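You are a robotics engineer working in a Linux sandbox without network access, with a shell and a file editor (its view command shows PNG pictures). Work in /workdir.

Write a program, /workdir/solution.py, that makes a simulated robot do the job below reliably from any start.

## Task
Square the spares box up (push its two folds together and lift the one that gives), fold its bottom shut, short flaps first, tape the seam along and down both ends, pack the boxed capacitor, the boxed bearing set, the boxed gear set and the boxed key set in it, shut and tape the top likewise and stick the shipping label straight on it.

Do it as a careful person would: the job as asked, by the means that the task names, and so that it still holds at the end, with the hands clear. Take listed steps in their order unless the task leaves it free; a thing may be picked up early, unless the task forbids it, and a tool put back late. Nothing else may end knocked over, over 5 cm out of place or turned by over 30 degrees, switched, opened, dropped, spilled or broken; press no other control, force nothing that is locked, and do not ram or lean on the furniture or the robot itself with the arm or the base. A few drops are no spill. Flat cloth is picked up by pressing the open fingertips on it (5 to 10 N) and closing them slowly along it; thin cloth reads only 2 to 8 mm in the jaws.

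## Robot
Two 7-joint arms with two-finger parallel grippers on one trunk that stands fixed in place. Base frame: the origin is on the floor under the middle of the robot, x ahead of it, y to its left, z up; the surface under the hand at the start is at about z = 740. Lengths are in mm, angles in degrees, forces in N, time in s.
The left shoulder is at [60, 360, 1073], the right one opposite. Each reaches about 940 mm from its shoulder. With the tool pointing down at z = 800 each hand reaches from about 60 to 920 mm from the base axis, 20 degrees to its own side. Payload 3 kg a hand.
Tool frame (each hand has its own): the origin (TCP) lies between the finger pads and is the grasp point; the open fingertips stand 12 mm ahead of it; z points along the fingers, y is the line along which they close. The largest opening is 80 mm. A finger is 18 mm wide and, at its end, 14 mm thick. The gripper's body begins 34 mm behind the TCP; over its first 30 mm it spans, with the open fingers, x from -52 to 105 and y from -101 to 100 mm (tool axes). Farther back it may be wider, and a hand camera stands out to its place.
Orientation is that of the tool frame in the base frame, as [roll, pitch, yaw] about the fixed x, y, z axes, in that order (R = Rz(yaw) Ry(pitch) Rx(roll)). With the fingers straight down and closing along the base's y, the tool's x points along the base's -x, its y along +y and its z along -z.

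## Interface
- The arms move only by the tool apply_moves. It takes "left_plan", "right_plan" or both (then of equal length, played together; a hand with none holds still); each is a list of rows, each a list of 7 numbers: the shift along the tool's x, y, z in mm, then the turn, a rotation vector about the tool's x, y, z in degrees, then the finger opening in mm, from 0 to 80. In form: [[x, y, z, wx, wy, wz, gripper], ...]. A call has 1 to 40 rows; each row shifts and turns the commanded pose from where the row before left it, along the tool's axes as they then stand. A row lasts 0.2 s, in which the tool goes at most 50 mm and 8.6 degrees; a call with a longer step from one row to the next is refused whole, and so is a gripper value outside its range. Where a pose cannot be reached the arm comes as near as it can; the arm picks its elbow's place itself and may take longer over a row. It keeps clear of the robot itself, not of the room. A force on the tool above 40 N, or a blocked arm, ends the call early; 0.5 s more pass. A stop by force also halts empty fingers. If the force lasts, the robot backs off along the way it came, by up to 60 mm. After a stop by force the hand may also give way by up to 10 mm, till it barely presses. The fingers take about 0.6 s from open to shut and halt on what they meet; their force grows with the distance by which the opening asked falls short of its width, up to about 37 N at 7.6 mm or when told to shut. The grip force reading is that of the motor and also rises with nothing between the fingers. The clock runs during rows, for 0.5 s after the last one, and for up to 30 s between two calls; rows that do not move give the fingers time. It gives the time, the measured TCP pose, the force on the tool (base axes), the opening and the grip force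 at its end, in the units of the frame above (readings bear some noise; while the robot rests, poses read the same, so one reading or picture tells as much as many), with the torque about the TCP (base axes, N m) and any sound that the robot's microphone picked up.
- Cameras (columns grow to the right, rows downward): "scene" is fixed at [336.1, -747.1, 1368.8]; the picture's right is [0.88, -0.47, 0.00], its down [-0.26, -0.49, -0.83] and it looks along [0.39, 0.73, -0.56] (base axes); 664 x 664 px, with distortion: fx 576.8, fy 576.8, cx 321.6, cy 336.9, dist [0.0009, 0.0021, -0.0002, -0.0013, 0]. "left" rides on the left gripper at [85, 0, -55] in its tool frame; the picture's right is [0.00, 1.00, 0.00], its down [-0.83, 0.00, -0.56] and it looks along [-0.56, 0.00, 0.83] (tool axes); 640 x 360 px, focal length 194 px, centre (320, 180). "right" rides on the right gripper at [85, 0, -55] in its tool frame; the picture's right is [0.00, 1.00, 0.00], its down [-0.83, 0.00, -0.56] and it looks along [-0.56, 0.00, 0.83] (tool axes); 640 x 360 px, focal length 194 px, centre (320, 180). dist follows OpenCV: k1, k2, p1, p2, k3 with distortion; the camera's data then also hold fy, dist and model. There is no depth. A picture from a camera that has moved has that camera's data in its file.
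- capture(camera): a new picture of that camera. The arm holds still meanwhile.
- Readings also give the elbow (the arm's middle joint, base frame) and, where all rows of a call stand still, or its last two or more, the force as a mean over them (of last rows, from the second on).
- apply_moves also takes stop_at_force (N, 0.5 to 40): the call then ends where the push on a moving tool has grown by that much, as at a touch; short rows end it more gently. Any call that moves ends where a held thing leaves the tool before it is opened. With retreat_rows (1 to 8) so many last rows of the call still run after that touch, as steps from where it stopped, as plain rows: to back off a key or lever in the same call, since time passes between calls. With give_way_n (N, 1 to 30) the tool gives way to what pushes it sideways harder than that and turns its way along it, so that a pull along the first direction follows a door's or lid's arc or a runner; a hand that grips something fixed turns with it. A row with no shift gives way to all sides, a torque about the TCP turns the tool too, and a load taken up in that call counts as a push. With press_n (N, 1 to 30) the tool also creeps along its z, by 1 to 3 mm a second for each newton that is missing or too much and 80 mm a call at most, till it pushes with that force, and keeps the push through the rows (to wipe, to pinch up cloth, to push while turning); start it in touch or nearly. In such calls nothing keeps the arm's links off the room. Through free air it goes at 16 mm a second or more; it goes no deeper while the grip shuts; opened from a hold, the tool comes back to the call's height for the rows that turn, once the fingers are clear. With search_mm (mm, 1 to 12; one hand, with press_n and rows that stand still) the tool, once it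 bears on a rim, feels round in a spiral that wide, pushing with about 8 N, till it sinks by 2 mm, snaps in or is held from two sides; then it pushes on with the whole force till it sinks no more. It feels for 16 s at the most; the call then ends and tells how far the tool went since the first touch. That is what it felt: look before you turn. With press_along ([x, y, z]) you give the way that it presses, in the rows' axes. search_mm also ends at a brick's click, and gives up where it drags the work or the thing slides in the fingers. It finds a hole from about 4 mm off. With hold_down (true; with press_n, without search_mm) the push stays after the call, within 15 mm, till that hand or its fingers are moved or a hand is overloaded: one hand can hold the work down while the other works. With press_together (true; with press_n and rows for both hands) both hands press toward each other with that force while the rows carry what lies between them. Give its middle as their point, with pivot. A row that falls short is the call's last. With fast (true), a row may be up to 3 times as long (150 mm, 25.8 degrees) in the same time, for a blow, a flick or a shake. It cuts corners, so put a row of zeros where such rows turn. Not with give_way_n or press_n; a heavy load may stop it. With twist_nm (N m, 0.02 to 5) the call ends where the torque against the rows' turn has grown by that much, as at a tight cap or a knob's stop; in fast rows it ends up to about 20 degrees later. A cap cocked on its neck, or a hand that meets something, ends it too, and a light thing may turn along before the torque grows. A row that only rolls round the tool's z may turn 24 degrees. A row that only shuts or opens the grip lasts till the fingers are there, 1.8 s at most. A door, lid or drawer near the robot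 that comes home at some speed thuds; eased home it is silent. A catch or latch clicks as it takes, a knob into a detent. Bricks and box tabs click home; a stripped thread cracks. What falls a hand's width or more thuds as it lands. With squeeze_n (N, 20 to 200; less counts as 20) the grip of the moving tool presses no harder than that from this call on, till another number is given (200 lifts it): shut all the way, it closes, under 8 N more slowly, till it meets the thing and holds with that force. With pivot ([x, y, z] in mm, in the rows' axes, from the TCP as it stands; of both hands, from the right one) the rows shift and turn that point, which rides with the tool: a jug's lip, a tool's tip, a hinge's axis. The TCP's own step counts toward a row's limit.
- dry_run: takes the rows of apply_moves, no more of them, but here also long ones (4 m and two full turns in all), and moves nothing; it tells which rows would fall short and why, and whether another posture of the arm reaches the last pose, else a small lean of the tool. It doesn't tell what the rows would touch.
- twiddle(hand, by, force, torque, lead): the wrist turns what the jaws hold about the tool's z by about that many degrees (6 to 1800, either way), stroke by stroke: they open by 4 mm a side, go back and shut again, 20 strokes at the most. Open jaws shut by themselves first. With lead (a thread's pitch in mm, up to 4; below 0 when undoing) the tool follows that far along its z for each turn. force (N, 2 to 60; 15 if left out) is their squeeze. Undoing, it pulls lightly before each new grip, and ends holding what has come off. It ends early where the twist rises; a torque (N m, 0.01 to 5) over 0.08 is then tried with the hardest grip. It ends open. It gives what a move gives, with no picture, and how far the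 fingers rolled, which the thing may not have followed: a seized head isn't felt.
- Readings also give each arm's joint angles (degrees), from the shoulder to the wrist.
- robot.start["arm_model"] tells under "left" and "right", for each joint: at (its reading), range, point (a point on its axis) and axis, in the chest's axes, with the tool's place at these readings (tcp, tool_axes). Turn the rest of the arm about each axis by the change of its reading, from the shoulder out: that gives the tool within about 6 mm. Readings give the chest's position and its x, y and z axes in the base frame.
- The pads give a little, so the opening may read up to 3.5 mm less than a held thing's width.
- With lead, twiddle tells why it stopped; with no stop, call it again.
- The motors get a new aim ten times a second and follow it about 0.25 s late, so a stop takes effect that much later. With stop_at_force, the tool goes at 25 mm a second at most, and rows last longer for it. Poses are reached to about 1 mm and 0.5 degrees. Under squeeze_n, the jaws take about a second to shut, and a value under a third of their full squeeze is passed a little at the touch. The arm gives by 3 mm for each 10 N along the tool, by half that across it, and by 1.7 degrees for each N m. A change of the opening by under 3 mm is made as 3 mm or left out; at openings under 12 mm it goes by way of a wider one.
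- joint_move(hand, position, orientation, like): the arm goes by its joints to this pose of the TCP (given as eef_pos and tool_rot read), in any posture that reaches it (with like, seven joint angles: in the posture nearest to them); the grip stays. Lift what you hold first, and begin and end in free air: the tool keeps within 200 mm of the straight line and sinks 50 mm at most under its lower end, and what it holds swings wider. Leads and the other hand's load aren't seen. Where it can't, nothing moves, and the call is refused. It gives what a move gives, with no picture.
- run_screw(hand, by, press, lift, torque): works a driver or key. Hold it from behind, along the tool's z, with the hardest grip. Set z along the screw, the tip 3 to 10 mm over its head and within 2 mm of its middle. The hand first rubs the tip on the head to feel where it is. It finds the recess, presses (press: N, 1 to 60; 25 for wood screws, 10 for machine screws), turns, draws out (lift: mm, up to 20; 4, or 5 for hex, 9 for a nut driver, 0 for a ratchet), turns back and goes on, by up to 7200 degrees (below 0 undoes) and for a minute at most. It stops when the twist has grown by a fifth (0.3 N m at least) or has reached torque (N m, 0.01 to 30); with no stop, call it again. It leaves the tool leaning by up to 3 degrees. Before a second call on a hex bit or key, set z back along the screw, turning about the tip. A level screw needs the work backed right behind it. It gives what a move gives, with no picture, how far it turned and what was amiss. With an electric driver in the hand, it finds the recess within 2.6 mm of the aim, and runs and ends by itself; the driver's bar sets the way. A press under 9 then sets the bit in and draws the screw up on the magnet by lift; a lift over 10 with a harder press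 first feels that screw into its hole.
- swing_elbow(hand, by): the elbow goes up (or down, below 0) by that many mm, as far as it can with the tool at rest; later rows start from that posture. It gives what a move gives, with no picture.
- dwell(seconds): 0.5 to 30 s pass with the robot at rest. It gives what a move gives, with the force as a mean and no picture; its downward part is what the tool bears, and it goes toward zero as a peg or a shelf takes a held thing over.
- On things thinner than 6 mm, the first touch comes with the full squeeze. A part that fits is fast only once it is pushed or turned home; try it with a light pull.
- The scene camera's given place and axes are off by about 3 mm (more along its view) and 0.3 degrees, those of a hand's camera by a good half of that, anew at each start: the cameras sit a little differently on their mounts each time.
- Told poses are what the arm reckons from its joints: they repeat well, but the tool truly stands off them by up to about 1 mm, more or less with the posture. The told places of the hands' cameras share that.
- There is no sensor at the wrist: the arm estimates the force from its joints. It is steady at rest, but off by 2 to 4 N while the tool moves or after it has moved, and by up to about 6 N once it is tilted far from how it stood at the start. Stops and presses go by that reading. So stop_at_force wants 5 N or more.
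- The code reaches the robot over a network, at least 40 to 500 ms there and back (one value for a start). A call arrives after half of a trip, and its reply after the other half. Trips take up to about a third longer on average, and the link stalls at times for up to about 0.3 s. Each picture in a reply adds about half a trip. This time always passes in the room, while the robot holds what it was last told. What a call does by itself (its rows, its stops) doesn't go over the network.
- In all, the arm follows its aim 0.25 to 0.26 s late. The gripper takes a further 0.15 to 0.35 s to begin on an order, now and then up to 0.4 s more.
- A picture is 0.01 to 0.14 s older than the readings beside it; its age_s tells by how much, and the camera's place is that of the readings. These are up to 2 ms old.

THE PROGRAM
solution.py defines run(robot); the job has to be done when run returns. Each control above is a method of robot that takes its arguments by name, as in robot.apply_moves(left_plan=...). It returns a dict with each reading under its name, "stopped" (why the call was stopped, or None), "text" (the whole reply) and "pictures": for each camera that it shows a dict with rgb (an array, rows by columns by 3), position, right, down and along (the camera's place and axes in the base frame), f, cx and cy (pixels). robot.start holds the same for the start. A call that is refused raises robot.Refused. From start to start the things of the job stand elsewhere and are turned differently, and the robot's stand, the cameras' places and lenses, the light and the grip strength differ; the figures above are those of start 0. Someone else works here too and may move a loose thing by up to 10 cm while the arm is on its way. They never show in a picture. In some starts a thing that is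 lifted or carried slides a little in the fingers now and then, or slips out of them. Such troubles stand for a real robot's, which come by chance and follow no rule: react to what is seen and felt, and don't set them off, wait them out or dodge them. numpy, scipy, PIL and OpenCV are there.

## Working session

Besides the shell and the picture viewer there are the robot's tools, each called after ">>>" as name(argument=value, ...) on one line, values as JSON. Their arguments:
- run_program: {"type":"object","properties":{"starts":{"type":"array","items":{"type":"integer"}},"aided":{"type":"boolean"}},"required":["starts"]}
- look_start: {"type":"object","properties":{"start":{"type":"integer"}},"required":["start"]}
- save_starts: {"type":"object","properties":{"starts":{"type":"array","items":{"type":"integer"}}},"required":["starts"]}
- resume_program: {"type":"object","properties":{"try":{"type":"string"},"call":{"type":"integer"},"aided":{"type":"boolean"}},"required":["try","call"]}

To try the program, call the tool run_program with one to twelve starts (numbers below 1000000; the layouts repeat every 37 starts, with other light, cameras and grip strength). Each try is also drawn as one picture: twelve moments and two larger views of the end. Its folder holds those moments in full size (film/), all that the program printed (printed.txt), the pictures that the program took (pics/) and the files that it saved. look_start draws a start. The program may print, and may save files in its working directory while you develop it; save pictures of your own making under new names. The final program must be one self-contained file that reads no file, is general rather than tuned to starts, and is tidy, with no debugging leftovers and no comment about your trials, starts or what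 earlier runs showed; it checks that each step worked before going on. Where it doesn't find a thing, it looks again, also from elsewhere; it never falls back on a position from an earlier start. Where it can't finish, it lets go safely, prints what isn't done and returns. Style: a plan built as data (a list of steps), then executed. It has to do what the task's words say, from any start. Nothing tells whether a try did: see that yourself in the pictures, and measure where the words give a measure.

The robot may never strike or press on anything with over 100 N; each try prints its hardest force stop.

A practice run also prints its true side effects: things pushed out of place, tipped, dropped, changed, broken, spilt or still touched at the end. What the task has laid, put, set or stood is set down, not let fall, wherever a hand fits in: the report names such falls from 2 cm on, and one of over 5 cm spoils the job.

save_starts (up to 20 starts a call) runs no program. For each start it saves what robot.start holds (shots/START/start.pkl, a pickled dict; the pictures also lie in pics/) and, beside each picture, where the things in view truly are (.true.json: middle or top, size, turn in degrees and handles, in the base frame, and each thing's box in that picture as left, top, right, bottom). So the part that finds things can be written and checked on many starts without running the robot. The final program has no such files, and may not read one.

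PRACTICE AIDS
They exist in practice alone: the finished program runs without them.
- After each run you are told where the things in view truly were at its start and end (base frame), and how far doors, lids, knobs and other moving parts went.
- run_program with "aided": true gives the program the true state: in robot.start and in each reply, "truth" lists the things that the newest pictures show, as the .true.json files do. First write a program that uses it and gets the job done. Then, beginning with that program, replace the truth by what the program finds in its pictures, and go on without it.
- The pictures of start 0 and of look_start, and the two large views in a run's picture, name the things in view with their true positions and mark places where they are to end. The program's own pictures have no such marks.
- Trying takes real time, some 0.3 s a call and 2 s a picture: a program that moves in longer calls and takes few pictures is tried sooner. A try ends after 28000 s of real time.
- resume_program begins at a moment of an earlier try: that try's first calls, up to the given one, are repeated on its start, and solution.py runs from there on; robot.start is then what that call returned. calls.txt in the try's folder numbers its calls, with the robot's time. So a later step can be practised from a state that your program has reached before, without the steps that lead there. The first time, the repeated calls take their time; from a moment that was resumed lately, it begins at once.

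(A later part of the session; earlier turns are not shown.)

```bash
cd /workdir; cat src/60_box.py src/70_flaps.py
```

```text
# ---------------------------------------------------------------------------- squaring the box up

def drag_flat_box(arms, box, goal):
    """Press the flat box with both hands, slide it to a place and turn it there."""
    line = Frame(box.x, box.y, -90 - (goal.yaw - box.yaw) / 2)
    there = Frame(goal.x, goal.y, line.yaw)

    def press(frame, hand, height):
        outward, lean = -SIDE[hand] * frame.u, 12 * ramp(span(hand, line.at(up=50), -Z), 690, 740)
        return tips_at(frame.at(0, -45, height) + 100 * outward, leaning(outward, lean), outward, 40)

    arms.travel_both(lambda hand: press(line, hand, 90))
    arms.both(lambda hand: [press(line, hand, 20)], step=25)
    arms.both(lambda hand: [press(line, hand, 6)], step=4, rest=1)
    path = [there.moved(by=angle) for angle in steps(0, goal.yaw - box.yaw, 6)]
    arms.both(lambda hand: [press(frame, hand, 6) for frame in path], step=14)
    arms.both(lambda hand: [press(path[-1], hand, 30)], step=15)


def place_flat_box(bench):
    """Bring the flat box to lie across the table, bottom flaps toward the robot, with room at its folds."""
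    for _ in range(7):
        box = bench.see_flat_box().facing(-90, 360)
        goal = bench.flat_spot(box)
        if abs(box.yaw + 90) < 6 and box.distance(goal) < 22:
            return
        drag_flat_box(bench.arms, box, goal)
        bench.places[FLAT.name] = goal
    raise Trouble("the flat box does not follow the hands")


def fold_pushers(box, corner, roll, push):
    """Waypoints of two shut hands that hold the box by its outer folds at a corner angle.

    At roll 0 the box rests on its short wall, at 1 the folds are level, at 2 it rests on its long wall.
    """
    long, short = 2 * HALF_LONG, 2 * HALF_WIDE
    level = np.degrees(np.arctan2(long * sin(corner), short + long * cos(corner)))
    tilt = np.interp(roll, [0, 1, 2], [0, level, corner])
    foot = box.at(HALF_LONG - HALF_WIDE, 0, CARD + 1 + 2 * min(roll, 2 - roll))
    folds = {"left": foot + long * (Z * sin(corner - tilt) - box.u * cos(corner - tilt)),
             "right": foot + short * (Z * sin(tilt) + box.u * cos(tilt))}
    inward = unit(folds["right"] - folds["left"]) * (push - 1.4 * CARD * min(1.41, 1 / cos(corner / 2)) * sin(corner / 2))
    leans = {"left": np.clip((corner - 60) * 0.5, 0, 36), "right": np.clip((corner - 90) * 0.3, 0, 10)}
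    waypoints = {}
    for hand in HANDS:
        outward = -SIDE[hand] * box.u
        camera, _, fingers = tool(leaning(outward, leans[hand]), outward).T
        waypoints[hand] = tips_at(folds[hand] + SIDE[hand] * inward + 3 * fingers + 9 * camera, fingers, camera, 0)
    return waypoints


def open_box(bench):
    """Push the folds together, lift the one that gives and bend the creases past square."""
    arms = bench.arms
    place_flat_box(bench)
    box = bench.box

    def follow(states, **options):
        arms.both(lambda hand: [fold_pushers(box, *state)[hand] for state in states], **options)

    apart = fold_pushers(box, 0, 0, -11)
    arms.travel_both(lambda hand: shifted(apart[hand], 90 * Z, 0))
    arms.both(lambda hand: [shifted(apart[hand], 18 * Z)], step=25)
    if arms.both(lambda hand: [apart[hand]], step=4, stop_at_force=12):
        raise Trouble("a hand met something beside the flat box")
    follow([(0, 0, 7)], step=3, rest=2)
    follow([(corner, 0, 8) for corner in range(2, 17, 2)], step=6, rest=2)
    follow([(corner, ramp(corner, 16, 46), 8 - 5 * ramp(corner, 16, 50)) for corner in range(18, 131, 4)], step=12)
    arms.wait(6)
    follow([(corner, 2 - ramp(corner, 40, 90), 3) for corner in range(126, 39, -4)], step=15)
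    arms.both(lambda hand: [shifted(arms.aim[hand], -SIDE[hand] * 40 * box.u)], step=10)
    bench.box = box.moved(-25)


def is_open(bench):
    return bench.see_box(corner=(30, 55)).corner > 30


def pinch(box, hand, mid, opening=None, lift=0.0, corner=90.0, along=85.0, lean=0.0, spread=0.0):
    """The waypoint at which a hand holds a long flap of the standing box near its upper corner."""
    side, slant = SIDE[hand], HALF_WIDE + CARD / 2
    hinge = box.at(side * (slant * cos(corner) - along), side * slant * sin(corner), mid + LONG_HINGE)
    bend = turn(box.u, -side * spread)
    axes = bend @ tool(leaning(-side * box.u, lean), -side * box.u)
    return hinge + bend @ Z * (FLAP - 6 + lift), axes, opening


def check_pinch(arms, hands):
    for hand in hands:
        if not 1.2 < arms.width(hand) < 6:
            raise Trouble(f"the {hand} hand does not hold its flap")


def stand_box(bench):
    """Take the lying box by its upper long flap and stand it on its top flaps."""
    arms, box, corner = bench.arms, bench.box, bench.form.corner
    goal, lying, standing = bench.spot(lengthwise=False), LYING.mid(bench.form), BOTTOM_UP.mid(bench.form)

    def hold(share, lift=0.0, opening=None):
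        frame = box.toward(goal, share)
        position, axes, _ = pinch(frame, "left", 0, lift=lift, corner=corner, along=92)
        tip = turn(frame.u, 90 * (1 - share))
        height = np.interp(share, [0, 0.2, 0.8, 1], [lying, 165, 165, standing + 8])
        return frame.at(up=height) + tip @ (position - frame.at()), turn(frame.u, -14 * (1 - share)) @ tip @ axes, opening

    path = [hold(share) for share in steps(0.1, 1, 0.1)]
    arms.park("right")
    arms.travel({"left": shifted(hold(0, 45), 70 * Z, 45)}, ahead=lambda _: [hold(0, 45), hold(0), *path])
    arms.go("left", hold(0, 45), step=25)
    if arms.go("left", hold(0), step=5, stop_at_force=10):
        raise Trouble("the hand met the flap instead of taking it")
    arms.grip(["left"], 0)
    check_pinch(arms, ["left"])
    arms.go("left", *path, step=20, spin=5, rest=2)
    check_pinch(arms, ["left"])
    arms.go("left", shifted(hold(1), -8 * Z), step=3, rest=1)
    arms.grip(["left"], 40)
    bench.box = goal


def is_standing(bench):
    bench.see_box(stance=BOTTOM_UP, corner=(55, 75))
    return bench.stance == BOTTOM_UP


def take_flaps(bench, ahead, **stance):
    """Pinch both long flaps of the standing box; ahead gives for each hand where it will take its flap."""
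    arms, spread = bench.arms, {"left": -bench.form.left, "right": -bench.form.right}

    def hold(hand, opening=None, lift=0.0):
        return pinch(bench.box, hand, bench.mid, opening, lift, bench.form.corner, spread=max(0, spread[hand]), **stance)

    arms.travel_both(lambda hand: hold(hand, 50, 45), ahead=lambda hand: [hold(hand), *ahead(hand)])
    if arms.both(lambda hand: [hold(hand)], step=5, stop_at_force=10):
        raise Trouble("a hand met a flap instead of taking it")
    arms.grip(HANDS, 0)
    check_pinch(arms, HANDS)
    bench.weakness = 1 - ramp(arms.reply["right_gripper_force"], 22, 28)


def release_flaps(arms):
    arms.grip(HANDS, 44)
    arms.both(lambda hand: [backed(arms.aim[hand], 45)], step=25)


def square_box(bench):
    """Bend the standing box past square by its long flaps, so that it stays square."""
    arms, stance = bench.arms, {"along": 92, "lean": 15}
    start, goal, corner = bench.box, bench.spot(lengthwise=False), bench.form.corner
    farthest = 132 if corner < 90 else 75

    def hold(box, corner, hand):
        return pinch(box, hand, bench.mid, corner=corner, **stance)

    take_flaps(bench, lambda hand: [hold(goal, farthest, hand)], **stance)
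    arms.both(lambda hand: [hold(start.toward(goal, share), corner + (farthest - corner) * share, hand)
                            for share in steps(0, 1, 0.08)], step=10, rest=10)
    arms.both(lambda hand: [hold(goal, angle, hand) for angle in steps(farthest, 90, 6)], step=10, rest=2)
    release_flaps(arms)
    bench.box = goal


def is_square(bench):
    return abs(bench.see_box(corner=(70, 90)).corner - 90) < 3


def slide_box(bench, goal, spreads=()):
    """Take the standing box by its long flaps, set these upright, slide the box to a place and spread them there."""
    arms = bench.arms
    bench.box = start = bench.box.facing(-45)
    take_flaps(bench, lambda hand: [pinch(start, hand, bench.mid)] + [pinch(goal, hand, bench.mid, spread=angle)
                                                                      for angle in (0, *spreads)])
    arms.both(lambda hand: [pinch(start, hand, bench.mid, corner=bench.form.corner)], step=7, spin=5)
    arms.both(lambda hand: [pinch(start.toward(goal, share), hand, bench.mid) for share in steps(0, 1, 0.06)],
              step=15, rest=1)
    bench.box = bench.station = goal
    for first, last in zip((0, *spreads), spreads):
        arms.both(lambda hand: [pinch(goal, hand, bench.mid, spread=angle) for angle in steps(first, last, 5)],
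                  step=7, rest=12 if last > first else 1)
    release_flaps(arms)


def turn_box(bench, lengthwise):
    slide_box(bench, bench.spot(lengthwise))


def is_turned(bench, lengthwise):
    bench.see_box(right=(0, -20), left=(0, -20))
    goal = bench.spot(lengthwise)
    return abs(wrap(bench.box.yaw - goal.yaw, 180)) < 6 and bench.box.distance(goal) < 18


def settle_box(bench):
    """If the folded box has been pushed off its place, slide it back with open hands astride two opposite corners."""
    arms, start, goal = bench.arms, bench.box.facing(0), bench.station
    if start.distance(goal) < 35 and abs(start.yaw - goal.yaw) < 12:
        return

    def fork(box, hand, gap, up=-27):
        side = SIDE[hand]
        outward = side * unit(box.v - box.u)
        corner = box.at(-side * (HALF_LONG + CARD), side * (HALF_WIDE + CARD), bench.mid + LONG_HINGE + up)
        return tips_at(corner + (gap - 31) * outward, leaning(side * box.v, 20), outward, 80)

    path = [start.toward(goal, share) for share in steps(0, 1, 0.1)]
    arms.travel_both(lambda hand: fork(start, hand, 16, 45), ahead=lambda hand: [fork(box, hand, 0) for box in path])
    if arms.both(lambda hand: [fork(start, hand, 16)], step=5, stop_at_force=10):
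        raise Trouble("a hand met the box instead of going astride it")
    arms.both(lambda hand: [fork(box, hand, 2) for box in path], step=8, spin=4, rest=1)
    arms.both(lambda hand: [fork(goal, hand, 12), fork(goal, hand, 12, 60)], step=15)
    bench.box = goal
    bench.see_box()


def turn_over(bench):
    """Clamp the box between both hands, by its long walls, and roll it end over end."""
    arms, box = bench.arms, bench.box.facing(0)
    grip_height, height = 97.0, bench.mid + LID + 1

    def clamp(hand, angle, gap, lift):
        inward, camera, lean = -SIDE[hand] * box.v, turn(box.v, angle) @ -Z, 11 * cos(angle)
        up = (HALF_LONG + CARD) * sin(angle) + max(grip_height * cos(angle), (grip_height - height) * cos(angle))
        tips = box.at(up=up + lift) - inward * (HALF_WIDE + CARD + 7 * abs(sin(lean)) + gap)
        return tips_at(tips, inward * cos(lean) + camera * sin(lean), camera, 80)

    def roll(hand):
        return [clamp(hand, angle, -4, 12) for angle in range(0, 181, 6)]

    arms.travel_both(lambda hand: clamp(hand, 0, 45, 120), ahead=roll)
    if arms.both(lambda hand: [clamp(hand, 0, 20, 30), clamp(hand, 0, 10, 0)], step=25):
        raise Trouble("a hand met something beside the box")
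    arms.both(lambda hand: [clamp(hand, 0, -4, 0)], step=4, rest=2)
    arms.both(roll, step=15)
    arms.both(lambda hand: [clamp(hand, 180, -4, -2)], step=3, rest=2)
    arms.both(lambda hand: [clamp(hand, 180, 20, 0), clamp(hand, 180, 60, 200)], step=25)


def is_upright(bench):
    bench.see_box(stance=UPRIGHT)
    return bench.stance == UPRIGHT


# ---------------------------------------------------------------------------- folding

def arc(start, end, radius, clearance):
    """Places (inward, up) from a hinge for a fingertip that folds its flap through some angles."""
    return [(radius * sin(angle) - clearance * cos(angle), radius * cos(angle) + clearance * sin(angle))
            for angle in steps(start, end, 10)]


def fold_short_flaps(bench):
    """Fold both short flaps at once, well past level, so that they spring back less."""
    arms, box = bench.arms, bench.box.facing(-90)

    def tip(hand, inward, up):
        outward = -SIDE[hand] * box.u
        point = box.at(up=bench.mid + SHORT_HINGE + up) + outward * (HALF_LONG - inward)
        return tips_at(point, leaning(outward, 48), -box.v, 0)

    arms.travel_both(lambda hand: tip(hand, -60, 110))
    arms.both(lambda hand: [tip(hand, -36, 45)], step=25)
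    arms.both(lambda hand: [tip(hand, *place) for place in arc(-15, 116, 42, 10)], step=10, rest=2)
    arms.wait(15)
    arms.both(lambda hand: [tip(hand, 20, 40), tip(hand, -10, 110)], step=25)


def are_short_flaps_in(bench):
    return bench.see_box(short=(0, 65)).short > 22


def long_flap_tip(bench, hand, inward, up, lean=55, opening=50):
    """The waypoint of a hand at a place (inward, up) from the hinge of the long flap on its side."""
    outward = SIDE[hand] * bench.box.v
    point = bench.box.at(up=bench.mid + LONG_HINGE + up) + outward * (HALF_WIDE - inward)
    return tips_at(point, leaning(outward, lean), outward, opening)


def fold_right_flap(bench):
    """Hold both short flaps down with the open left hand and fold the first long flap over them."""
    arms, left, right = bench.arms, *(partial(long_flap_tip, bench, hand) for hand in HANDS)
    arms.travel({"left": left(27, 110, 0, 80), "right": right(-70, 130)})
    arms.move({"left": [left(27, 40, 0, 80)], "right": [right(-50, 58)]}, step=25)
    arms.go("left", left(27, -10, 0, 80), step=8)
    arms.go("left", left(27, -27, 0, 80), step=4)
    arms.go("right", *[right(*place) for place in arc(-25, 85, 58, 9)], step=6, rest=2)
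    arms.go("left", left(27, 110, 0, 80), step=25)
    arms.go("right", right(10, 50), right(-30, 130), step=25)


def is_right_flap_in(bench):
    return bench.see_box(short=(85,), right=(5, 45)).right > 30


def fold_left_flap(bench):
    """Back the box with the left hand, hold it by pressing the first long flap shut, and fold the second one."""
    arms, left = bench.arms, partial(long_flap_tip, bench, "left")
    right = partial(long_flap_tip, bench, "right", lean=10)
    arms.travel({"left": left(-70, 130), "right": right(35, 110)})
    arms.move({"left": [left(-50, 58), left(-25, 15)], "right": [right(35, 80), right(35, 60)]}, step=25)
    arms.go("left", left(-12, 8), step=6)
    arms.go("right", right(35, 12), step=8)
    arms.go("right", right(35, -3), step=3, rest=2)
    arms.go("left", left(-25, 30), *[left(*place) for place in arc(-10, 85, 58, 9)], left(50, 8), step=6, rest=10)
    arms.move({"left": [left(10, 50), left(-30, 130)], "right": [right(20, 60), right(-30, 130)]}, step=25)


def is_left_flap_in(bench):
    return bench.see_box(short=(85,), right=(50,), left=(5, 28, 50)).left > 37
```

```bash
cd /workdir; cat src/80_pack.py src/85_label.py
```

```text
# ---------------------------------------------------------------------------- packing

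def open_wide(bench, stray=None):
    """Slide the box near the parts, clear of a stray one, and bend its long flaps outward, out of the hand's way."""
    slide_box(bench, bench.packing_spot(stray), spreads=(62, 38))


def is_wide_open(bench):
    form = bench.see_box(right=(-35, 0), left=(-35, 0))
    return max(form.right, form.left) < -14


def crowding(bench, grip):
    """By how much the open fingers at a waypoint come too near to the neighbouring parts."""
    position, axes, opening = grip
    return max(0.0, 12 - bench.room([position + side * (opening / 2 + 7) * axes[:, 1] for side in (-1, 1)]))


def part_grip(bench, carton, place, deep):
    """The waypoint that holds a carton by its upper edges near one end, or deep, and its clearance from the box."""
    (length, width, height), inward = carton.size, unit((SHOULDER["left"] - place.at()) * (1, 1, 0))
    end = length / 2 - 10
    holds = [(place.u, end, width + 24, 0)]
    if deep:
        holds = [(place.u, 0, width + 34, 0), (place.u, end, width + 24, 8), (place.v, 0, length + 24, 6)]
    options = []
    for (heading, ahead, opening, cost), side, lean in product(holds, (1, -1), (0, 7, 14, 21)):
        axes = turn(np.cross(Z, inward), lean) @ tool(leaning(-side * heading, 5), side * heading)
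        tips = place.at(up=carton.foot + (max(7, height - 25) if deep else height - 10)) + side * heading * ahead
        grip = tips_at(tips, axes[:, 2], axes[:, 0], min(80, opening))
        options.append((grip, cost + lean / 3 + angle_between(bench.arms.aim["left"][1], axes) / 30 + 3 * crowding(bench, grip)))
    return bench.easiest("left", options)


def reach_part(bench, part, deep):
    """Find a part and bring the open hand over it. If the box is in the way, it is first slid aside.

    Returns the carton, its place and the waypoint of the grip.
    """
    arms = bench.arms

    def stance(carton, place):
        if part_grip(bench, carton, place, deep)[1] < -8 and bench.packing_spot(place).distance(bench.box) > 20:
            open_wide(bench, place)
            is_wide_open(bench)
            arms.park("right")
        return shifted(part_grip(bench, carton, place, deep)[0], (135 if deep else 120) * Z, 80)

    carton, place = bench.see_part(part, stance)
    grip, _ = part_grip(bench, carton, place, deep)
    if angle_between(arms.aim["left"][1], grip[1]) > 40:
        arms.travel({"left": shifted(grip, 120 * Z)})
    arms.go("left", shifted(grip, (45 if deep else 35) * Z, grip[2]), step=25)
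    return carton, place, shifted(grip)


def fetch_part(bench, part):
    """A part that could not be packed may lie askew or hemmed in: take it deep and set it down flat on the board."""
    arms, board = bench.arms, bench.places[TRAY.name]
    carton, place, grip = reach_part(bench, part, deep=True)
    slot = max(board.place(rectangle(100, 110, BOARD_SIZE[2])),
               key=lambda slot: min(bench.room([slot]), 70) - 0.1 * np.linalg.norm(slot - SHOULDER["left"]))
    way = slot - place.at(up=carton.foot)
    arms.go("left", grip, step=3, stop_at_force=7)
    arms.grip(["left"], 0, squeeze_n=20)
    if arms.width("left") < 20:
        raise Trouble(f"the hand missed the {part.name}")
    grip, home = arms.aim["left"], shifted(arms.aim["left"], way)
    bench.loads["left"] = Load(arms.width("left") + 1, home)
    free = all(bench.clearance("left", shifted(grip, share * way + 55 * Z), arms.joints("left")) > -8
               for share in steps(0.2, 1, 0.2))
    lift = (55 if free else 220) * Z
    arms.go("left", shifted(grip, lift), shifted(home, lift), shifted(home, 15 * Z), step=12)
    arms.go("left", shifted(home, -15 * Z), step=3, stop_at_force=7)
    bench.release("left", 20)
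    arms.go("left", shifted(arms.aim["left"], 70 * Z), step=20)


def take_part(bench, part):
    arms, again = bench.arms, part in bench.handled
    if again:
        fetch_part(bench, part)
    carton, _, grip = reach_part(bench, part, deep=False)
    bench.handled.add(part)
    if crowding(bench, arms.aim["left"]) > 3 and not again:
        raise Trouble(f"the {part.name} is hemmed in")
    bench.take("left", part.name, [grip], Load(carton.size[1], grip), 20)
    arms.go("left", shifted(grip, 60 * Z), step=15)


def lower_part(bench, part):
    """Go down the middle of the box, tip the hand toward the part's quarter and set the part down there."""
    arms, box = bench.arms, bench.box.facing(PACKING_YAW)
    camera = -part.across * box.v

    def slot(up, tipped=0.0, across=8.0):
        axes = turn(box.v, -part.along * 14 * tipped) @ tool(leaning(-camera, 5), camera)
        return box.at(part.along * 17 * tipped, part.across * across, up), axes, None

    way_in = [slot(225), slot(120), slot(105, 0.5), slot(90, 1), slot(75, 1, 13)]
    arms.travel({"left": way_in[0]})
    if not bench.holds("left"):
        raise Trouble(f"the {part.name} has left the hand")
    if arms.go("left", *way_in[1:], step=5, spin=2, stop_at_force=9):
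        raise Trouble("the hand met the box on its way in")
    for _ in range(2):
        if arms.aim["left"][0][2] > TABLE + 62:
            arms.go("left", slot(62, 1, 16), slot(51, 1, 16), step=2, stop_at_force=5)
    bench.release("left", 9)
    bench.stowed.add(part)
    arms.go("left", *way_in[:0:-1], step=6)
    arms.go("left", way_in[0], step=20)


def pack(bench, part):
    bench.arms.park("right")
    take_part(bench, part)
    bench.watch_box("right")
    lower_part(bench, part)


def is_packed(bench, part):
    """The part is no longer outside, and its colour shows on the box's floor, seen through its opening."""
    bench.see_box()
    levels = np.array([[30], [bench.mid + LID]])
    rays = [view.points(view.pixels(blob), levels)
            for view in bench.views for blob in blobs(view, view.tinted(part.colour), 30, 100)]
    return part in bench.stowed and any(bench.box.holds(ray, 2 * HALF_LONG, 2 * HALF_WIDE + 10) for ray in rays)


# ---------------------------------------------------------------------------- labelling

def label_grip(frame, along, across, up, pitch, opening=None):
    """The waypoint of the right hand, pointing along a frame and down, with its jaws one above the other."""
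    return frame.at(along, across, up), tool(frame.u * cos(pitch) - Z * sin(pitch), -frame.v), opening


def laying(bench):
    """Stages of the right hand's way: to above the lid, down to it, off the label and away."""
    box, lid = bench.box.facing(0), bench.mid + LID + 2
    stages = ([(-20, 170, 70), (-7, 150, 42), (-7, 105, 42)],
              [(-7, 88, 42), (-9, 78, 42), (-22, 65, 42), (-32, 50, 45), (-38, 35, 48)],
              [(-47, 42, 48), (-64, 56, 48)],
              [(-110, 110, 48), (-130, 150, 48)])
    return [[label_grip(box, along, LABEL_ACROSS, lid + up, pitch) for along, up, pitch in stage] for stage in stages]


def take_label(bench):
    """Pinch the end of the label that juts from the feeder, and peel it off upward."""
    arms = bench.arms
    arms.park("left")
    arms.headroom = 255
    bench.loads.clear()

    def pinch_at(label, back, up, opening=None):
        return label_grip(label, 9 - LABEL_LONG / 2 - back, 0, LABEL_HEIGHT + up, 46, opening)

    def path(label):
        return [label_grip(label, -90, 0, LABEL_HEIGHT + 130, 50, 80), pinch_at(label, 40, 130), pinch_at(label, 0, 0),
                pinch_at(label, 30, 180), *sum(laying(bench), [])]

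    label = bench.see(FEEDER, "right", path)
    grip = partial(pinch_at, label)
    arms.go("right", grip(40, 130, 36), grip(28, 55), step=25)
    if arms.go("right", grip(24, 27), grip(0, 2), step=5, stop_at_force=8):
        raise Trouble("the hand met something at the feeder")
    for closing in ((0, 4, 22), (-2, 10, 13), (-5, 17, 6), (-6, 21, 0), (-6, 23, 0)):
        with suppress(Loss):
            arms.go("right", grip(*closing), step=3, rest=1)
    bench.loads["right"] = Load(1)
    arms.go("right", grip(-6, 75), step=5)
    arms.go("right", grip(30, 180), step=12)


def is_label_taken(bench):
    view = bench.arms.look("right")
    _, quality = fit([(view, view.label())], LABEL, bench.places[FEEDER.name], (110, 110), 30, 8)
    return bench.holds("right") and quality < 0.7


def lay_label(bench):
    """Let the label's free end down on the lid, hold it there and draw the fingers off the other end."""
    arms, box, lid = bench.arms, bench.box.facing(0), bench.mid + LID + 2
    above, down, off, away = laying(bench)

    def left(along, up, across=LABEL_ACROSS + 10):
        return tips_at(box.at(along, across, lid + up), leaning(unit(box.u + 3.3 * box.v), 31), box.v, 0)

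    arms.go("right", above[0], step=30)
    arms.travel({"left": left(45, 110, 110)})
    arms.go("right", *above, step=25)
    arms.go("right", *down, step=3)
    arms.go("left", left(48, 60, 60), left(43, 20), step=20)
    arms.go("left", left(43, -5), step=3, rest=1)
    bench.release("right", 11)
    arms.go("right", *off, step=2)
    arms.go("right", *away, step=20)
    arms.park("right")
    for along in (0, -43):
        arms.go("left", shifted(arms.aim["left"], 20 * Z), left(along, 15), step=15)
        arms.go("left", left(along, -5), step=4, rest=1)
    arms.go("left", shifted(arms.aim["left"], 40 * Z), step=10)


def stick_label(bench):
    if bench.holds("right"):
        bench.watch_box("left")
        lay_label(bench)


def is_labelled(bench):
    """The label lies wholly on the lid, and straight."""
    if bench.holds("right"):
        return False
    bench.see_box()
    box, shape = bench.box.facing(0), [rectangle(LABEL_LONG, LABEL_WIDE, bench.mid + LID)]
    evidence = [(view, view.label()) for view in bench.views]
    label, quality = fit(evidence, shape, box, (70, 70), 45)
    label = refine(evidence, lambda: shape, label)[0]
    return quality > 0.5 and abs(label.yaw - box.yaw) < 8 and box.holds(label.place(shape[0]), 232, 162)
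```

>>> run_program(starts=[37,56,59,26,64,66,67,32,70,71,73,43], aided=true)

```text
start 37: the program ran to its end; ended at 1055 s after 458 calls; force stops 0; side effects: none; picture: runs/075_start37/film.png
truly, at the start (base frame, mm): spares box middle [595.0, -113.0, 742.0], turned 119.0 degrees; boxed capacitor middle [606.0, 237.0, 767.0], turned -20.0 degrees; spares box inside top [634.0, -92.0, 818.0], turned 119.0 degrees; boxed bearing set middle [702.0, 201.0, 766.0], turned -15.0 degrees; boxed gear set middle [640.0, 336.0, 769.0], turned -25.0 degrees; boxed key set middle [739.0, 310.0, 765.0], turned -9.0 degrees; shipping label middle [811.0, -333.0, 815.0], turned -80.0 degrees; picking board middle [671.0, 274.0, 746.0], turned -18.0 degrees; spares box right bottom flap middle [581.0, 90.0, 744.0], turned to -0.0 degrees (shut 90.0, open 0.0); spares box left top flap middle [537.0, -184.0, 748.0], turned to 0.0 degrees (shut 90.0, open 0.0); spares box back bottom flap middle [601.0, 61.0, 751.0], turned to 0.0 degrees (shut 90.0, open 0.0); spares box front top flap middle [517.0, -155.0, 742.0], turned to 0.0 degrees (shut 90.0, open 0.0); spares box left wall middle [612.0, -144.0, 748.0], turned to 2.0 degrees (shut 90.0, open 0.0); spares box right wall middle [506.0, 50.0, 744.0], turned to 2.0 degrees (shut 90.0, open 0.0); spares box left bottom flap middle [686.0, -103.0, 748.0], turned to 0.0 degrees (shut 90.0, open 0.0); spares box back wall middle [523.0, 19.0, 751.0], turned to 178.0 degrees (shut 90.0, open 0.0)
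truly, at the end (base frame, mm): spares box middle [594.0, -86.0, 792.0], turned -178.0 degrees; shipping label middle [589.0, -41.0, 845.0], turned -88.0 degrees; spares box front top flap middle [593.0, -48.0, 843.0], turned to 90.3 degrees (shut 90.0, open 0.0); spares box back top flap middle [589.0, 29.0, 843.0], turned to 90.2 degrees (shut 90.0, open 0.0); spares box right top flap middle [517.0, -11.0, 839.0], turned to 90.0 degrees (shut 90.0, open 0.0); spares box left top flap middle [665.0, -8.0, 839.0], turned to 90.0 degrees (shut 90.0, open 0.0); spares box back wall middle [587.0, 67.0, 792.0], turned to 91.0 degrees (shut 90.0, open 0.0); spares box right wall middle [479.0, -13.0, 792.0], turned to 89.0 degrees (shut 90.0, open 0.0); spares box left wall middle [703.0, -6.0, 792.0], turned to 89.0 degrees (shut 90.0, open 0.0); spares box front bottom flap middle [593.0, -48.0, 742.0], turned to 90.0 degrees (shut 90.0, open 0.0); picking board middle [671.0, 274.0, 746.0], turned -18.0 degrees
truly, parts that move: spares box right bottom flap turns from 90 (shut) to 0 (open) degrees: -0 at the start, -1.3 to 116 on the way, 89.7 at the end; spares box left top flap turns from 90 (shut) to 0 (open) degrees: 0 at the start, 0 to 115 on the way, 90 at the end; spares box back bottom flap turns from 90 (shut) to 0 (open) degrees: 0 at the start, -10.1 to 90.2 on the way, 90 at the end; spares box front top flap turns from 90 (shut) to 0 (open) degrees: 0 at the start, -60.5 to 90.3 on the way, 90.3 at the end; spares box left wall turns from 90 (shut) to 0 (open) degrees: 2 at the start, 2 to 133.8 on the way, 89 at the end; spares box right wall turns from 90 (shut) to 0 (open) degrees: 2 at the start, 2 to 133.8 on the way, 89 at the end; spares box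 left bottom flap turns from 90 (shut) to 0 (open) degrees: 0 at the start, -2.6 to 114.4 on the way, 89.7 at the end; spares box back wall turns from 90 (shut) to 0 (open) degrees: 178 at the start, 46.2 to 178 on the way, 91 at the end
end 24@437 stick the labe t1054 e[ 0.9 1.1 -0.1] [91 90 82 79]/89.0 [90 90 90 90]

start 56: the program ran to its end; ended at 388 s after 186 calls; force stops 0; side effects: none; picture: runs/075_start56/film.png
truly, at the start (base frame, mm): spares box middle [604.0, -53.0, 742.0], turned -108.0 degrees; boxed capacitor middle [739.0, 405.0, 767.0], turned 145.0 degrees; spares box inside top [562.0, -39.0, 818.0], turned -108.0 degrees; boxed bearing set middle [656.0, 464.0, 766.0], turned 150.0 degrees; boxed gear set middle [681.0, 318.0, 769.0], turned 140.0 degrees; boxed key set middle [593.0, 368.0, 765.0], turned 156.0 degrees; shipping label middle [837.0, -269.0, 815.0], turned -90.0 degrees; picking board middle [668.0, 386.0, 746.0], turned 148.0 degrees; spares box back wall middle [558.0, -196.0, 751.0], turned to 178.0 degrees (shut 90.0, open 0.0); spares box back top flap middle [643.0, -223.0, 751.0], turned to 0.0 degrees (shut 90.0, open 0.0); spares box right wall middle [548.0, -229.0, 744.0], turned to 2.0 degrees (shut 90.0, open 0.0); spares box right top flap middle [629.0, -255.0, 744.0], turned to -0.0 degrees (shut 90.0, open 0.0); spares box front top flap middle [689.0, -80.0, 742.0], turned to 0.0 degrees (shut 90.0, open 0.0); spares box back bottom flap middle [474.0, -169.0, 751.0], turned to 0.0 degrees (shut 90.0, open 0.0); spares box left wall middle [615.0, -19.0, 748.0], turned to 2.0 degrees (shut 90.0, open 0.0); spares box left top flap middle [696.0, -45.0, 748.0], turned to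 0.0 degrees (shut 90.0, open 0.0)
truly, at the end (base frame, mm): spares box middle [595.0, -93.0, 866.0], turned -6.0 degrees; boxed capacitor middle [739.0, 405.0, 767.0], turned 145.0 degrees; spares box inside top [603.0, -16.0, 911.0], turned -6.0 degrees; boxed bearing set middle [656.0, 464.0, 766.0], turned 150.0 degrees; boxed gear set middle [681.0, 318.0, 769.0], turned 140.0 degrees; boxed key set middle [593.0, 368.0, 765.0], turned 156.0 degrees; shipping label middle [837.0, -269.0, 815.0], turned -90.0 degrees; spares box left bottom flap middle [530.0, -9.0, 915.0], turned to 87.2 degrees (shut 90.0, open 0.0); spares box left wall middle [492.0, -5.0, 866.0], turned to 89.8 degrees (shut 90.0, open 0.0); spares box back bottom flap middle [608.0, 30.0, 940.0], turned to 52.4 degrees (shut 90.0, open 0.0); spares box front bottom flap middle [598.0, -63.0, 940.0], turned to 52.4 degrees (shut 90.0, open 0.0); spares box back wall middle [611.0, 60.0, 866.0], turned to 90.2 degrees (shut 90.0, open 0.0); spares box right bottom flap middle [676.0, -23.0, 915.0], turned to 87.2 degrees (shut 90.0, open 0.0); spares box left top flap middle [492.0, -5.0, 782.0], turned to 0.0 degrees (shut 90.0, open 0.0); spares box right wall middle [714.0, -27.0, 866.0], turned to 89.8 degrees (shut 90.0, open 0.0); spares box front top flap middle [596.0, -92.0, 778.0], turned to 1.3 degrees (shut 90.0, open 0.0)
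truly, parts that move: spares box back wall turns from 90 (shut) to 0 (open) degrees: 178 at the start, 45.5 to 178 on the way, 90.2 at the end; spares box back top flap turns from 90 (shut) to 0 (open) degrees: 0 at the start, 0 to 3.8 on the way, 0.6 at the end; spares box right wall turns from 90 (shut) to 0 (open) degrees: 2 at the start, 2 to 134.5 on the way, 89.8 at the end; spares box right top flap turns from 90 (shut) to 0 (open) degrees: -0 at the start, -1 to -0 on the way, -1 at the end; spares box front top flap turns from 90 (shut) to 0 (open) degrees: 0 at the start, 0 to 5.6 on the way, 1.3 at the end; spares box back bottom flap turns from 90 (shut) to 0 (open) degrees: 0 at the start, -7 to 89.9 on the way, 52.4 at the end; spares box left wall turns from 90 (shut) to 0 (open) degrees: 2 at the start, 2 to 134.5 on the way, 89.8 at the end; spares box left top flap turns from 90 (shut) to 0 (open) degrees: 0 at the start, 0 to 0 on the way, 0 at the end
tape the bottom: the right hand stopped (stopped in row 1 (right hand): the held thing left the tool; the commanded pose is now the measured one)
tape the bottom: the way to the tape gun is barred
tape the bottom: the way to the tape gun is barred
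tape the bottom: the way to the tape gun is barred
tape the bottom: the way to the tape gun is barred
FAILED 8@93 tape the botto t388 e[-0.6 1.5 0. ] [91 90 55 55]/89.8 [87 87 52 52]

start 59: the program ran to its end; ended at 975 s after 438 calls; force stops 0; side effects: none; picture: runs/075_start59/film.png
truly, at the start (base frame, mm): spares box middle [649.0, -137.0, 742.0], turned -106.0 degrees; boxed capacitor middle [719.0, 281.0, 767.0], turned 178.0 degrees; spares box inside top [606.0, -125.0, 818.0], turned -106.0 degrees; boxed bearing set middle [617.0, 285.0, 766.0], turned -177.0 degrees; boxed gear set middle [719.0, 176.0, 769.0], turned 173.0 degrees; boxed key set middle [617.0, 169.0, 765.0], turned -170.0 degrees; shipping label middle [849.0, -395.0, 815.0], turned -90.0 degrees; picking board middle [670.0, 225.0, 746.0], turned -179.0 degrees; spares box back wall middle [608.0, -281.0, 751.0], turned to 178.0 degrees (shut 90.0, open 0.0); spares box back top flap middle [694.0, -305.0, 751.0], turned to 0.0 degrees (shut 90.0, open 0.0); spares box right wall middle [599.0, -315.0, 744.0], turned to 2.0 degrees (shut 90.0, open 0.0); spares box back bottom flap middle [523.0, -257.0, 751.0], turned to 0.0 degrees (shut 90.0, open 0.0); spares box right top flap middle [680.0, -338.0, 744.0], turned to -0.0 degrees (shut 90.0, open 0.0); spares box right bottom flap middle [517.0, -292.0, 744.0], turned to -0.0 degrees (shut 90.0, open 0.0); spares box left wall middle [659.0, -103.0, 748.0], turned to 2.0 degrees (shut 90.0, open 0.0); spares box front top flap middle [735.0, -161.0, 742.0], turned to 0.0 degrees (shut 90.0, open 0.0)
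truly, at the end (base frame, mm): spares box middle [599.0, -119.0, 792.0], turned -178.0 degrees; shipping label middle [595.0, -73.0, 845.0], turned -88.0 degrees; spares box front top flap middle [598.0, -81.0, 843.0], turned to 90.3 degrees (shut 90.0, open 0.0); spares box back top flap middle [593.0, -3.0, 843.0], turned to 90.2 degrees (shut 90.0, open 0.0); spares box right top flap middle [522.0, -44.0, 839.0], turned to 90.0 degrees (shut 90.0, open 0.0); spares box left top flap middle [669.0, -40.0, 839.0], turned to 90.0 degrees (shut 90.0, open 0.0); spares box back wall middle [592.0, 35.0, 792.0], turned to 90.9 degrees (shut 90.0, open 0.0); spares box right wall middle [484.0, -46.0, 792.0], turned to 89.1 degrees (shut 90.0, open 0.0); spares box left wall middle [707.0, -38.0, 792.0], turned to 89.1 degrees (shut 90.0, open 0.0); picking board middle [670.0, 225.0, 746.0], turned -179.0 degrees
truly, parts that move: spares box back wall turns from 90 (shut) to 0 (open) degrees: 178 at the start, 45.5 to 178 on the way, 90.9 at the end; spares box back top flap turns from 90 (shut) to 0 (open) degrees: 0 at the start, -60.9 to 90.3 on the way, 90.2 at the end; spares box right wall turns from 90 (shut) to 0 (open) degrees: 2 at the start, 2 to 134.5 on the way, 89.1 at the end; spares box back bottom flap turns from 90 (shut) to 0 (open) degrees: 0 at the start, -9.8 to 90.1 on the way, 90 at the end; spares box right top flap turns from 90 (shut) to 0 (open) degrees: -0 at the start, -1.5 to 114.3 on the way, 90 at the end; spares box right bottom flap turns from 90 (shut) to 0 (open) degrees: -0 at the start, -0.1 to 115.1 on the way, 89.7 at the end; spares box left wall turns from 90 (shut) to 0 (open) degrees: 2 at the start, 2 to 134.5 on the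 way, 89.1 at the end; spares box front top flap turns from 90 (shut) to 0 (open) degrees: 0 at the start, -61 to 90.3 on the way, 90.3 at the end
end 24@417 stick the labe t975 e[-0.8 4.5 0.6] [90 90 82 84]/89.1 [90 90 90 90]

start 26: the program ran to its end; ended at 154 s after 76 calls; force stops 0; side effects: none; picture: runs/075_start26/film.png
truly, at the start (base frame, mm): spares box middle [578.0, -44.0, 742.0], turned -94.0 degrees; boxed capacitor middle [738.0, 187.0, 767.0], turned 27.0 degrees; spares box inside top [534.0, -40.0, 818.0], turned -94.0 degrees; boxed bearing set middle [829.0, 233.0, 766.0], turned 32.0 degrees; boxed gear set middle [687.0, 279.0, 769.0], turned 22.0 degrees; boxed key set middle [773.0, 334.0, 765.0], turned 39.0 degrees; shipping label middle [817.0, -278.0, 815.0], turned -100.0 degrees; spares box back top flap middle [656.0, -200.0, 751.0], turned to 0.0 degrees (shut 90.0, open 0.0); spares box back wall middle [567.0, -193.0, 751.0], turned to 178.0 degrees (shut 90.0, open 0.0); spares box right top flap middle [650.0, -234.0, 744.0], turned to -0.0 degrees (shut 90.0, open 0.0); spares box right wall middle [565.0, -228.0, 744.0], turned to 2.0 degrees (shut 90.0, open 0.0); spares box right bottom flap middle [480.0, -222.0, 744.0], turned to -0.0 degrees (shut 90.0, open 0.0); spares box back bottom flap middle [479.0, -187.0, 751.0], turned to 0.0 degrees (shut 90.0, open 0.0); red tape gun middle [651.0, -471.0, 769.0], turned -3.0 degrees; label feeder middle [843.0, -282.0, 777.0], turned -100.0 degrees; spares box front top flap middle [667.0, -50.0, 742.0], turned to 0.0 degrees (shut 90.0, open 0.0)
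truly, at the end (base frame, mm): spares box middle [627.0, 27.0, 746.0], turned 108.0 degrees; boxed bearing set middle [829.0, 233.0, 766.0], turned 32.0 degrees; boxed gear set middle [687.0, 279.0, 769.0], turned 22.0 degrees; boxed key set middle [773.0, 334.0, 765.0], turned 39.0 degrees; shipping label middle [817.0, -278.0, 815.0], turned -100.0 degrees; spares box back top flap middle [513.0, 66.0, 876.0], turned to 0.4 degrees (shut 90.0, open 0.0); spares box back wall middle [598.0, 93.0, 881.0], turned to 118.7 degrees (shut 90.0, open 0.0); spares box right top flap middle [497.0, 140.0, 808.0], turned to 0.4 degrees (shut 90.0, open 0.0); spares box left top flap middle [566.0, -73.0, 811.0], turned to -1.1 degrees (shut 90.0, open 0.0); spares box right wall middle [578.0, 167.0, 813.0], turned to 61.3 degrees (shut 90.0, open 0.0); spares box back bottom flap middle [682.0, 121.0, 885.0], turned to 2.3 degrees (shut 90.0, open 0.0); spares box left wall middle [646.0, -46.0, 815.0], turned to 61.3 degrees (shut 90.0, open 0.0); spares box right bottom flap middle [658.0, 193.0, 817.0], turned to -0.5 degrees (shut 90.0, open 0.0); spares box front top flap middle [542.0, 0.0, 743.0], turned to 1.8 degrees (shut 90.0, open 0.0); spares box left bottom flap middle [727.0, -20.0, 819.0], turned to 0.2 degrees (shut 90.0, open 0.0)
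truly, parts that move: spares box back top flap turns from 90 (shut) to 0 (open) degrees: 0 at the start, 0 to 0.4 on the way, 0.4 at the end; spares box back wall turns from 90 (shut) to 0 (open) degrees: 178 at the start, 50.4 to 178 on the way, 118.7 at the end; spares box right top flap turns from 90 (shut) to 0 (open) degrees: -0 at the start, -0 to 0.4 on the way, 0.4 at the end; spares box right wall turns from 90 (shut) to 0 (open) degrees: 2 at the start, 2 to 129.6 on the way, 61.3 at the end; spares box right bottom flap turns from 90 (shut) to 0 (open) degrees: -0 at the start, -0.5 to -0 on the way, -0.5 at the end; spares box back bottom flap turns from 90 (shut) to 0 (open) degrees: 0 at the start, -9.2 to 2.3 on the way, 2.3 at the end; spares box front top flap turns from 90 (shut) to 0 (open) degrees: 0 at the start, 0 to 2.6 on the way, 1.8 at the end; spares box left bottom flap turns from 90 (shut) to 0 (open) degrees: 0 at the start, 0 to 0.2 on the way, 0.2 at the end
stand it bottom up: the left hand stopped (out of reach)
stand it bottom up: the left hand stopped (out of reach)
stand it bottom up: the left hand stopped (out of reach)
stand it bottom up: the box is not where, or not as, it should be
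stand it bottom up: the box is not where, or not as, it should be
stand it bottom up: the box is not where, or not as, it should be
FAILED 2@18 stand it botto t154 e[-148.4 -19.2  81. ] [73 3 4 2]/61.3 [0 0 -99 2]

start 64: the program ran to its end; ended at 626 s after 260 calls; force stops 0; side effects: none; picture: runs/075_start64/film.png
truly, at the start (base frame, mm): spares box middle [625.0, -120.0, 742.0], turned -90.0 degrees; boxed capacitor middle [695.0, 265.0, 767.0], turned -65.0 degrees; spares box inside top [580.0, -120.0, 818.0], turned -90.0 degrees; boxed bearing set middle [738.0, 172.0, 766.0], turned -60.0 degrees; boxed gear set middle [789.0, 312.0, 769.0], turned -70.0 degrees; boxed key set middle [841.0, 223.0, 765.0], turned -54.0 degrees; shipping label middle [849.0, -345.0, 815.0], turned -90.0 degrees; spares box back bottom flap middle [536.0, -270.0, 751.0], turned to 0.0 degrees (shut 90.0, open 0.0); spares box right bottom flap middle [540.0, -305.0, 744.0], turned to -0.0 degrees (shut 90.0, open 0.0); spares box front bottom flap middle [536.0, -120.0, 742.0], turned to 0.0 degrees (shut 90.0, open 0.0); spares box back wall middle [625.0, -270.0, 751.0], turned to 178.0 degrees (shut 90.0, open 0.0); spares box left bottom flap middle [540.0, -85.0, 748.0], turned to 0.0 degrees (shut 90.0, open 0.0); spares box right wall middle [625.0, -305.0, 744.0], turned to 2.0 degrees (shut 90.0, open 0.0); picking board middle [767.0, 246.0, 746.0], turned -63.0 degrees; spares box left wall middle [625.0, -85.0, 748.0], turned to 2.0 degrees (shut 90.0, open 0.0); spares box back top flap middle [714.0, -270.0, 751.0], turned to 0.0 degrees (shut 90.0, open 0.0)
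truly, at the end (base frame, mm): spares box middle [556.0, -128.0, 792.0], turned 150.0 degrees; boxed capacitor middle [632.0, -37.0, 761.0], turned 61.0 degrees; spares box inside top [594.0, -61.0, 748.0], turned 150.0 degrees; boxed bearing set middle [738.0, 172.0, 766.0], turned -60.0 degrees; boxed gear set middle [789.0, 312.0, 769.0], turned -70.0 degrees; boxed key set middle [841.0, 223.0, 765.0], turned -54.0 degrees; shipping label middle [849.0, -345.0, 815.0], turned -90.0 degrees; spares box front top flap middle [545.0, -145.0, 875.0], turned to -31.9 degrees (shut 90.0, open 0.0); spares box back top flap middle [643.0, 23.0, 875.0], turned to -32.5 degrees (shut 90.0, open 0.0); spares box right top flap middle [497.0, -5.0, 877.0], turned to 0.0 degrees (shut 90.0, open 0.0); spares box left top flap middle [691.0, -117.0, 877.0], turned to 0.0 degrees (shut 90.0, open 0.0); spares box back wall middle [632.0, 5.0, 792.0], turned to 90.1 degrees (shut 90.0, open 0.0); spares box right wall middle [497.0, -5.0, 792.0], turned to 89.9 degrees (shut 90.0, open 0.0); spares box left wall middle [691.0, -117.0, 792.0], turned to 89.9 degrees (shut 90.0, open 0.0); spares box right bottom flap middle [530.0, -24.0, 746.0], turned to 89.9 degrees (shut 90.0, open 0.0); spares box front bottom flap middle [575.0, -95.0, 742.0], turned to 90.1 degrees (shut 90.0, open 0.0)
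truly, parts that move: spares box back bottom flap turns from 90 (shut) to 0 (open) degrees: 0 at the start, -9.5 to 90.3 on the way, 90.2 at the end; spares box right bottom flap turns from 90 (shut) to 0 (open) degrees: -0 at the start, -0.4 to 114.6 on the way, 89.9 at the end; spares box front bottom flap turns from 90 (shut) to 0 (open) degrees: 0 at the start, -1.6 to 90.3 on the way, 90.1 at the end; spares box back wall turns from 90 (shut) to 0 (open) degrees: 178 at the start, 45.2 to 178 on the way, 90.1 at the end; spares box left bottom flap turns from 90 (shut) to 0 (open) degrees: 0 at the start, -3.5 to 114.8 on the way, 89.9 at the end; spares box right wall turns from 90 (shut) to 0 (open) degrees: 2 at the start, 2 to 134.8 on the way, 89.9 at the end; spares box left wall turns from 90 (shut) to 0 (open) degrees: 2 at the start, 2 to 134.8 on the way, 89.9 at the end; spares box back top flap turns from 90 (shut) to 0 (open) degrees: 0 at the start, -61.5 to 3.8 on the way, -32.5 at the end
pack the capacitor: the capacitor is not to be seen
pack the capacitor: the capacitor is not to be seen
pack the capacitor: the capacitor is not to be seen
pack the capacitor: the capacitor is not to be seen
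FAILED 12@186 pack the capac t625 e[-2.8 1.6 -0.5] [ 91  1 -35 -33]/89.9 [0 0 -32 -32]

start 66: the program ran to its end; ended at 1161 s after 479 calls; force stops 1, the hardest at 40 N; side effects: none; picture: runs/075_start66/film.png
truly, at the start (base frame, mm): spares box middle [574.0, -9.0, 742.0], turned -98.0 degrees; boxed capacitor middle [738.0, 399.0, 767.0], turned -154.0 degrees; spares box inside top [530.0, -3.0, 818.0], turned -98.0 degrees; boxed bearing set middle [646.0, 355.0, 766.0], turned -149.0 degrees; boxed gear set middle [787.0, 306.0, 769.0], turned -159.0 degrees; boxed key set middle [700.0, 253.0, 765.0], turned -143.0 degrees; shipping label middle [859.0, -298.0, 815.0], turned -82.0 degrees; spares box back top flap middle [641.0, -170.0, 751.0], turned to 0.0 degrees (shut 90.0, open 0.0); spares box right top flap middle [632.0, -205.0, 744.0], turned to -0.0 degrees (shut 90.0, open 0.0); spares box back wall middle [553.0, -158.0, 751.0], turned to 178.0 degrees (shut 90.0, open 0.0); spares box right wall middle [548.0, -193.0, 744.0], turned to 2.0 degrees (shut 90.0, open 0.0); spares box front top flap middle [662.0, -22.0, 742.0], turned to 0.0 degrees (shut 90.0, open 0.0); spares box left top flap middle [663.0, 13.0, 748.0], turned to 0.0 degrees (shut 90.0, open 0.0); spares box back bottom flap middle [465.0, -146.0, 751.0], turned to 0.0 degrees (shut 90.0, open 0.0); spares box right bottom flap middle [464.0, -181.0, 744.0], turned to -0.0 degrees (shut 90.0, open 0.0); spares box left wall middle [579.0, 25.0, 748.0], turned to 2.0 degrees (shut 90.0, open 0.0)
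truly, at the end (base frame, mm): spares box middle [597.0, -58.0, 792.0], turned -177.0 degrees; shipping label middle [590.0, -14.0, 845.0], turned -86.0 degrees; spares box front top flap middle [594.0, -20.0, 843.0], turned to 90.3 degrees (shut 90.0, open 0.0); spares box back top flap middle [590.0, 58.0, 843.0], turned to 90.2 degrees (shut 90.0, open 0.0); spares box right top flap middle [519.0, 15.0, 839.0], turned to 90.0 degrees (shut 90.0, open 0.0); spares box left top flap middle [666.0, 23.0, 839.0], turned to 90.0 degrees (shut 90.0, open 0.0); spares box back wall middle [588.0, 96.0, 792.0], turned to 90.0 degrees (shut 90.0, open 0.0); spares box right wall middle [481.0, 12.0, 792.0], turned to 90.0 degrees (shut 90.0, open 0.0); spares box left wall middle [704.0, 26.0, 792.0], turned to 90.0 degrees (shut 90.0, open 0.0); picking board middle [721.0, 327.0, 746.0], turned -151.0 degrees
truly, parts that move: spares box back top flap turns from 90 (shut) to 0 (open) degrees: 0 at the start, -59.8 to 90.3 on the way, 90.2 at the end; spares box right top flap turns from 90 (shut) to 0 (open) degrees: -0 at the start, -1.3 to 114.6 on the way, 90 at the end; spares box back wall turns from 90 (shut) to 0 (open) degrees: 178 at the start, 45 to 178 on the way, 90 at the end; spares box right wall turns from 90 (shut) to 0 (open) degrees: 2 at the start, 2 to 135 on the way, 90 at the end; spares box front top flap turns from 90 (shut) to 0 (open) degrees: 0 at the start, -60.2 to 90.3 on the way, 90.3 at the end; spares box left top flap turns from 90 (shut) to 0 (open) degrees: 0 at the start, 0 to 114.4 on the way, 90 at the end; spares box back bottom flap turns from 90 (shut) to 0 (open) degrees: 0 at the start, -8.3 to 90.3 on the way, 90 at the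 end; spares box right bottom flap turns from 90 (shut) to 0 (open) degrees: -0 at the start, -0.8 to 114.3 on the way, 89.7 at the end
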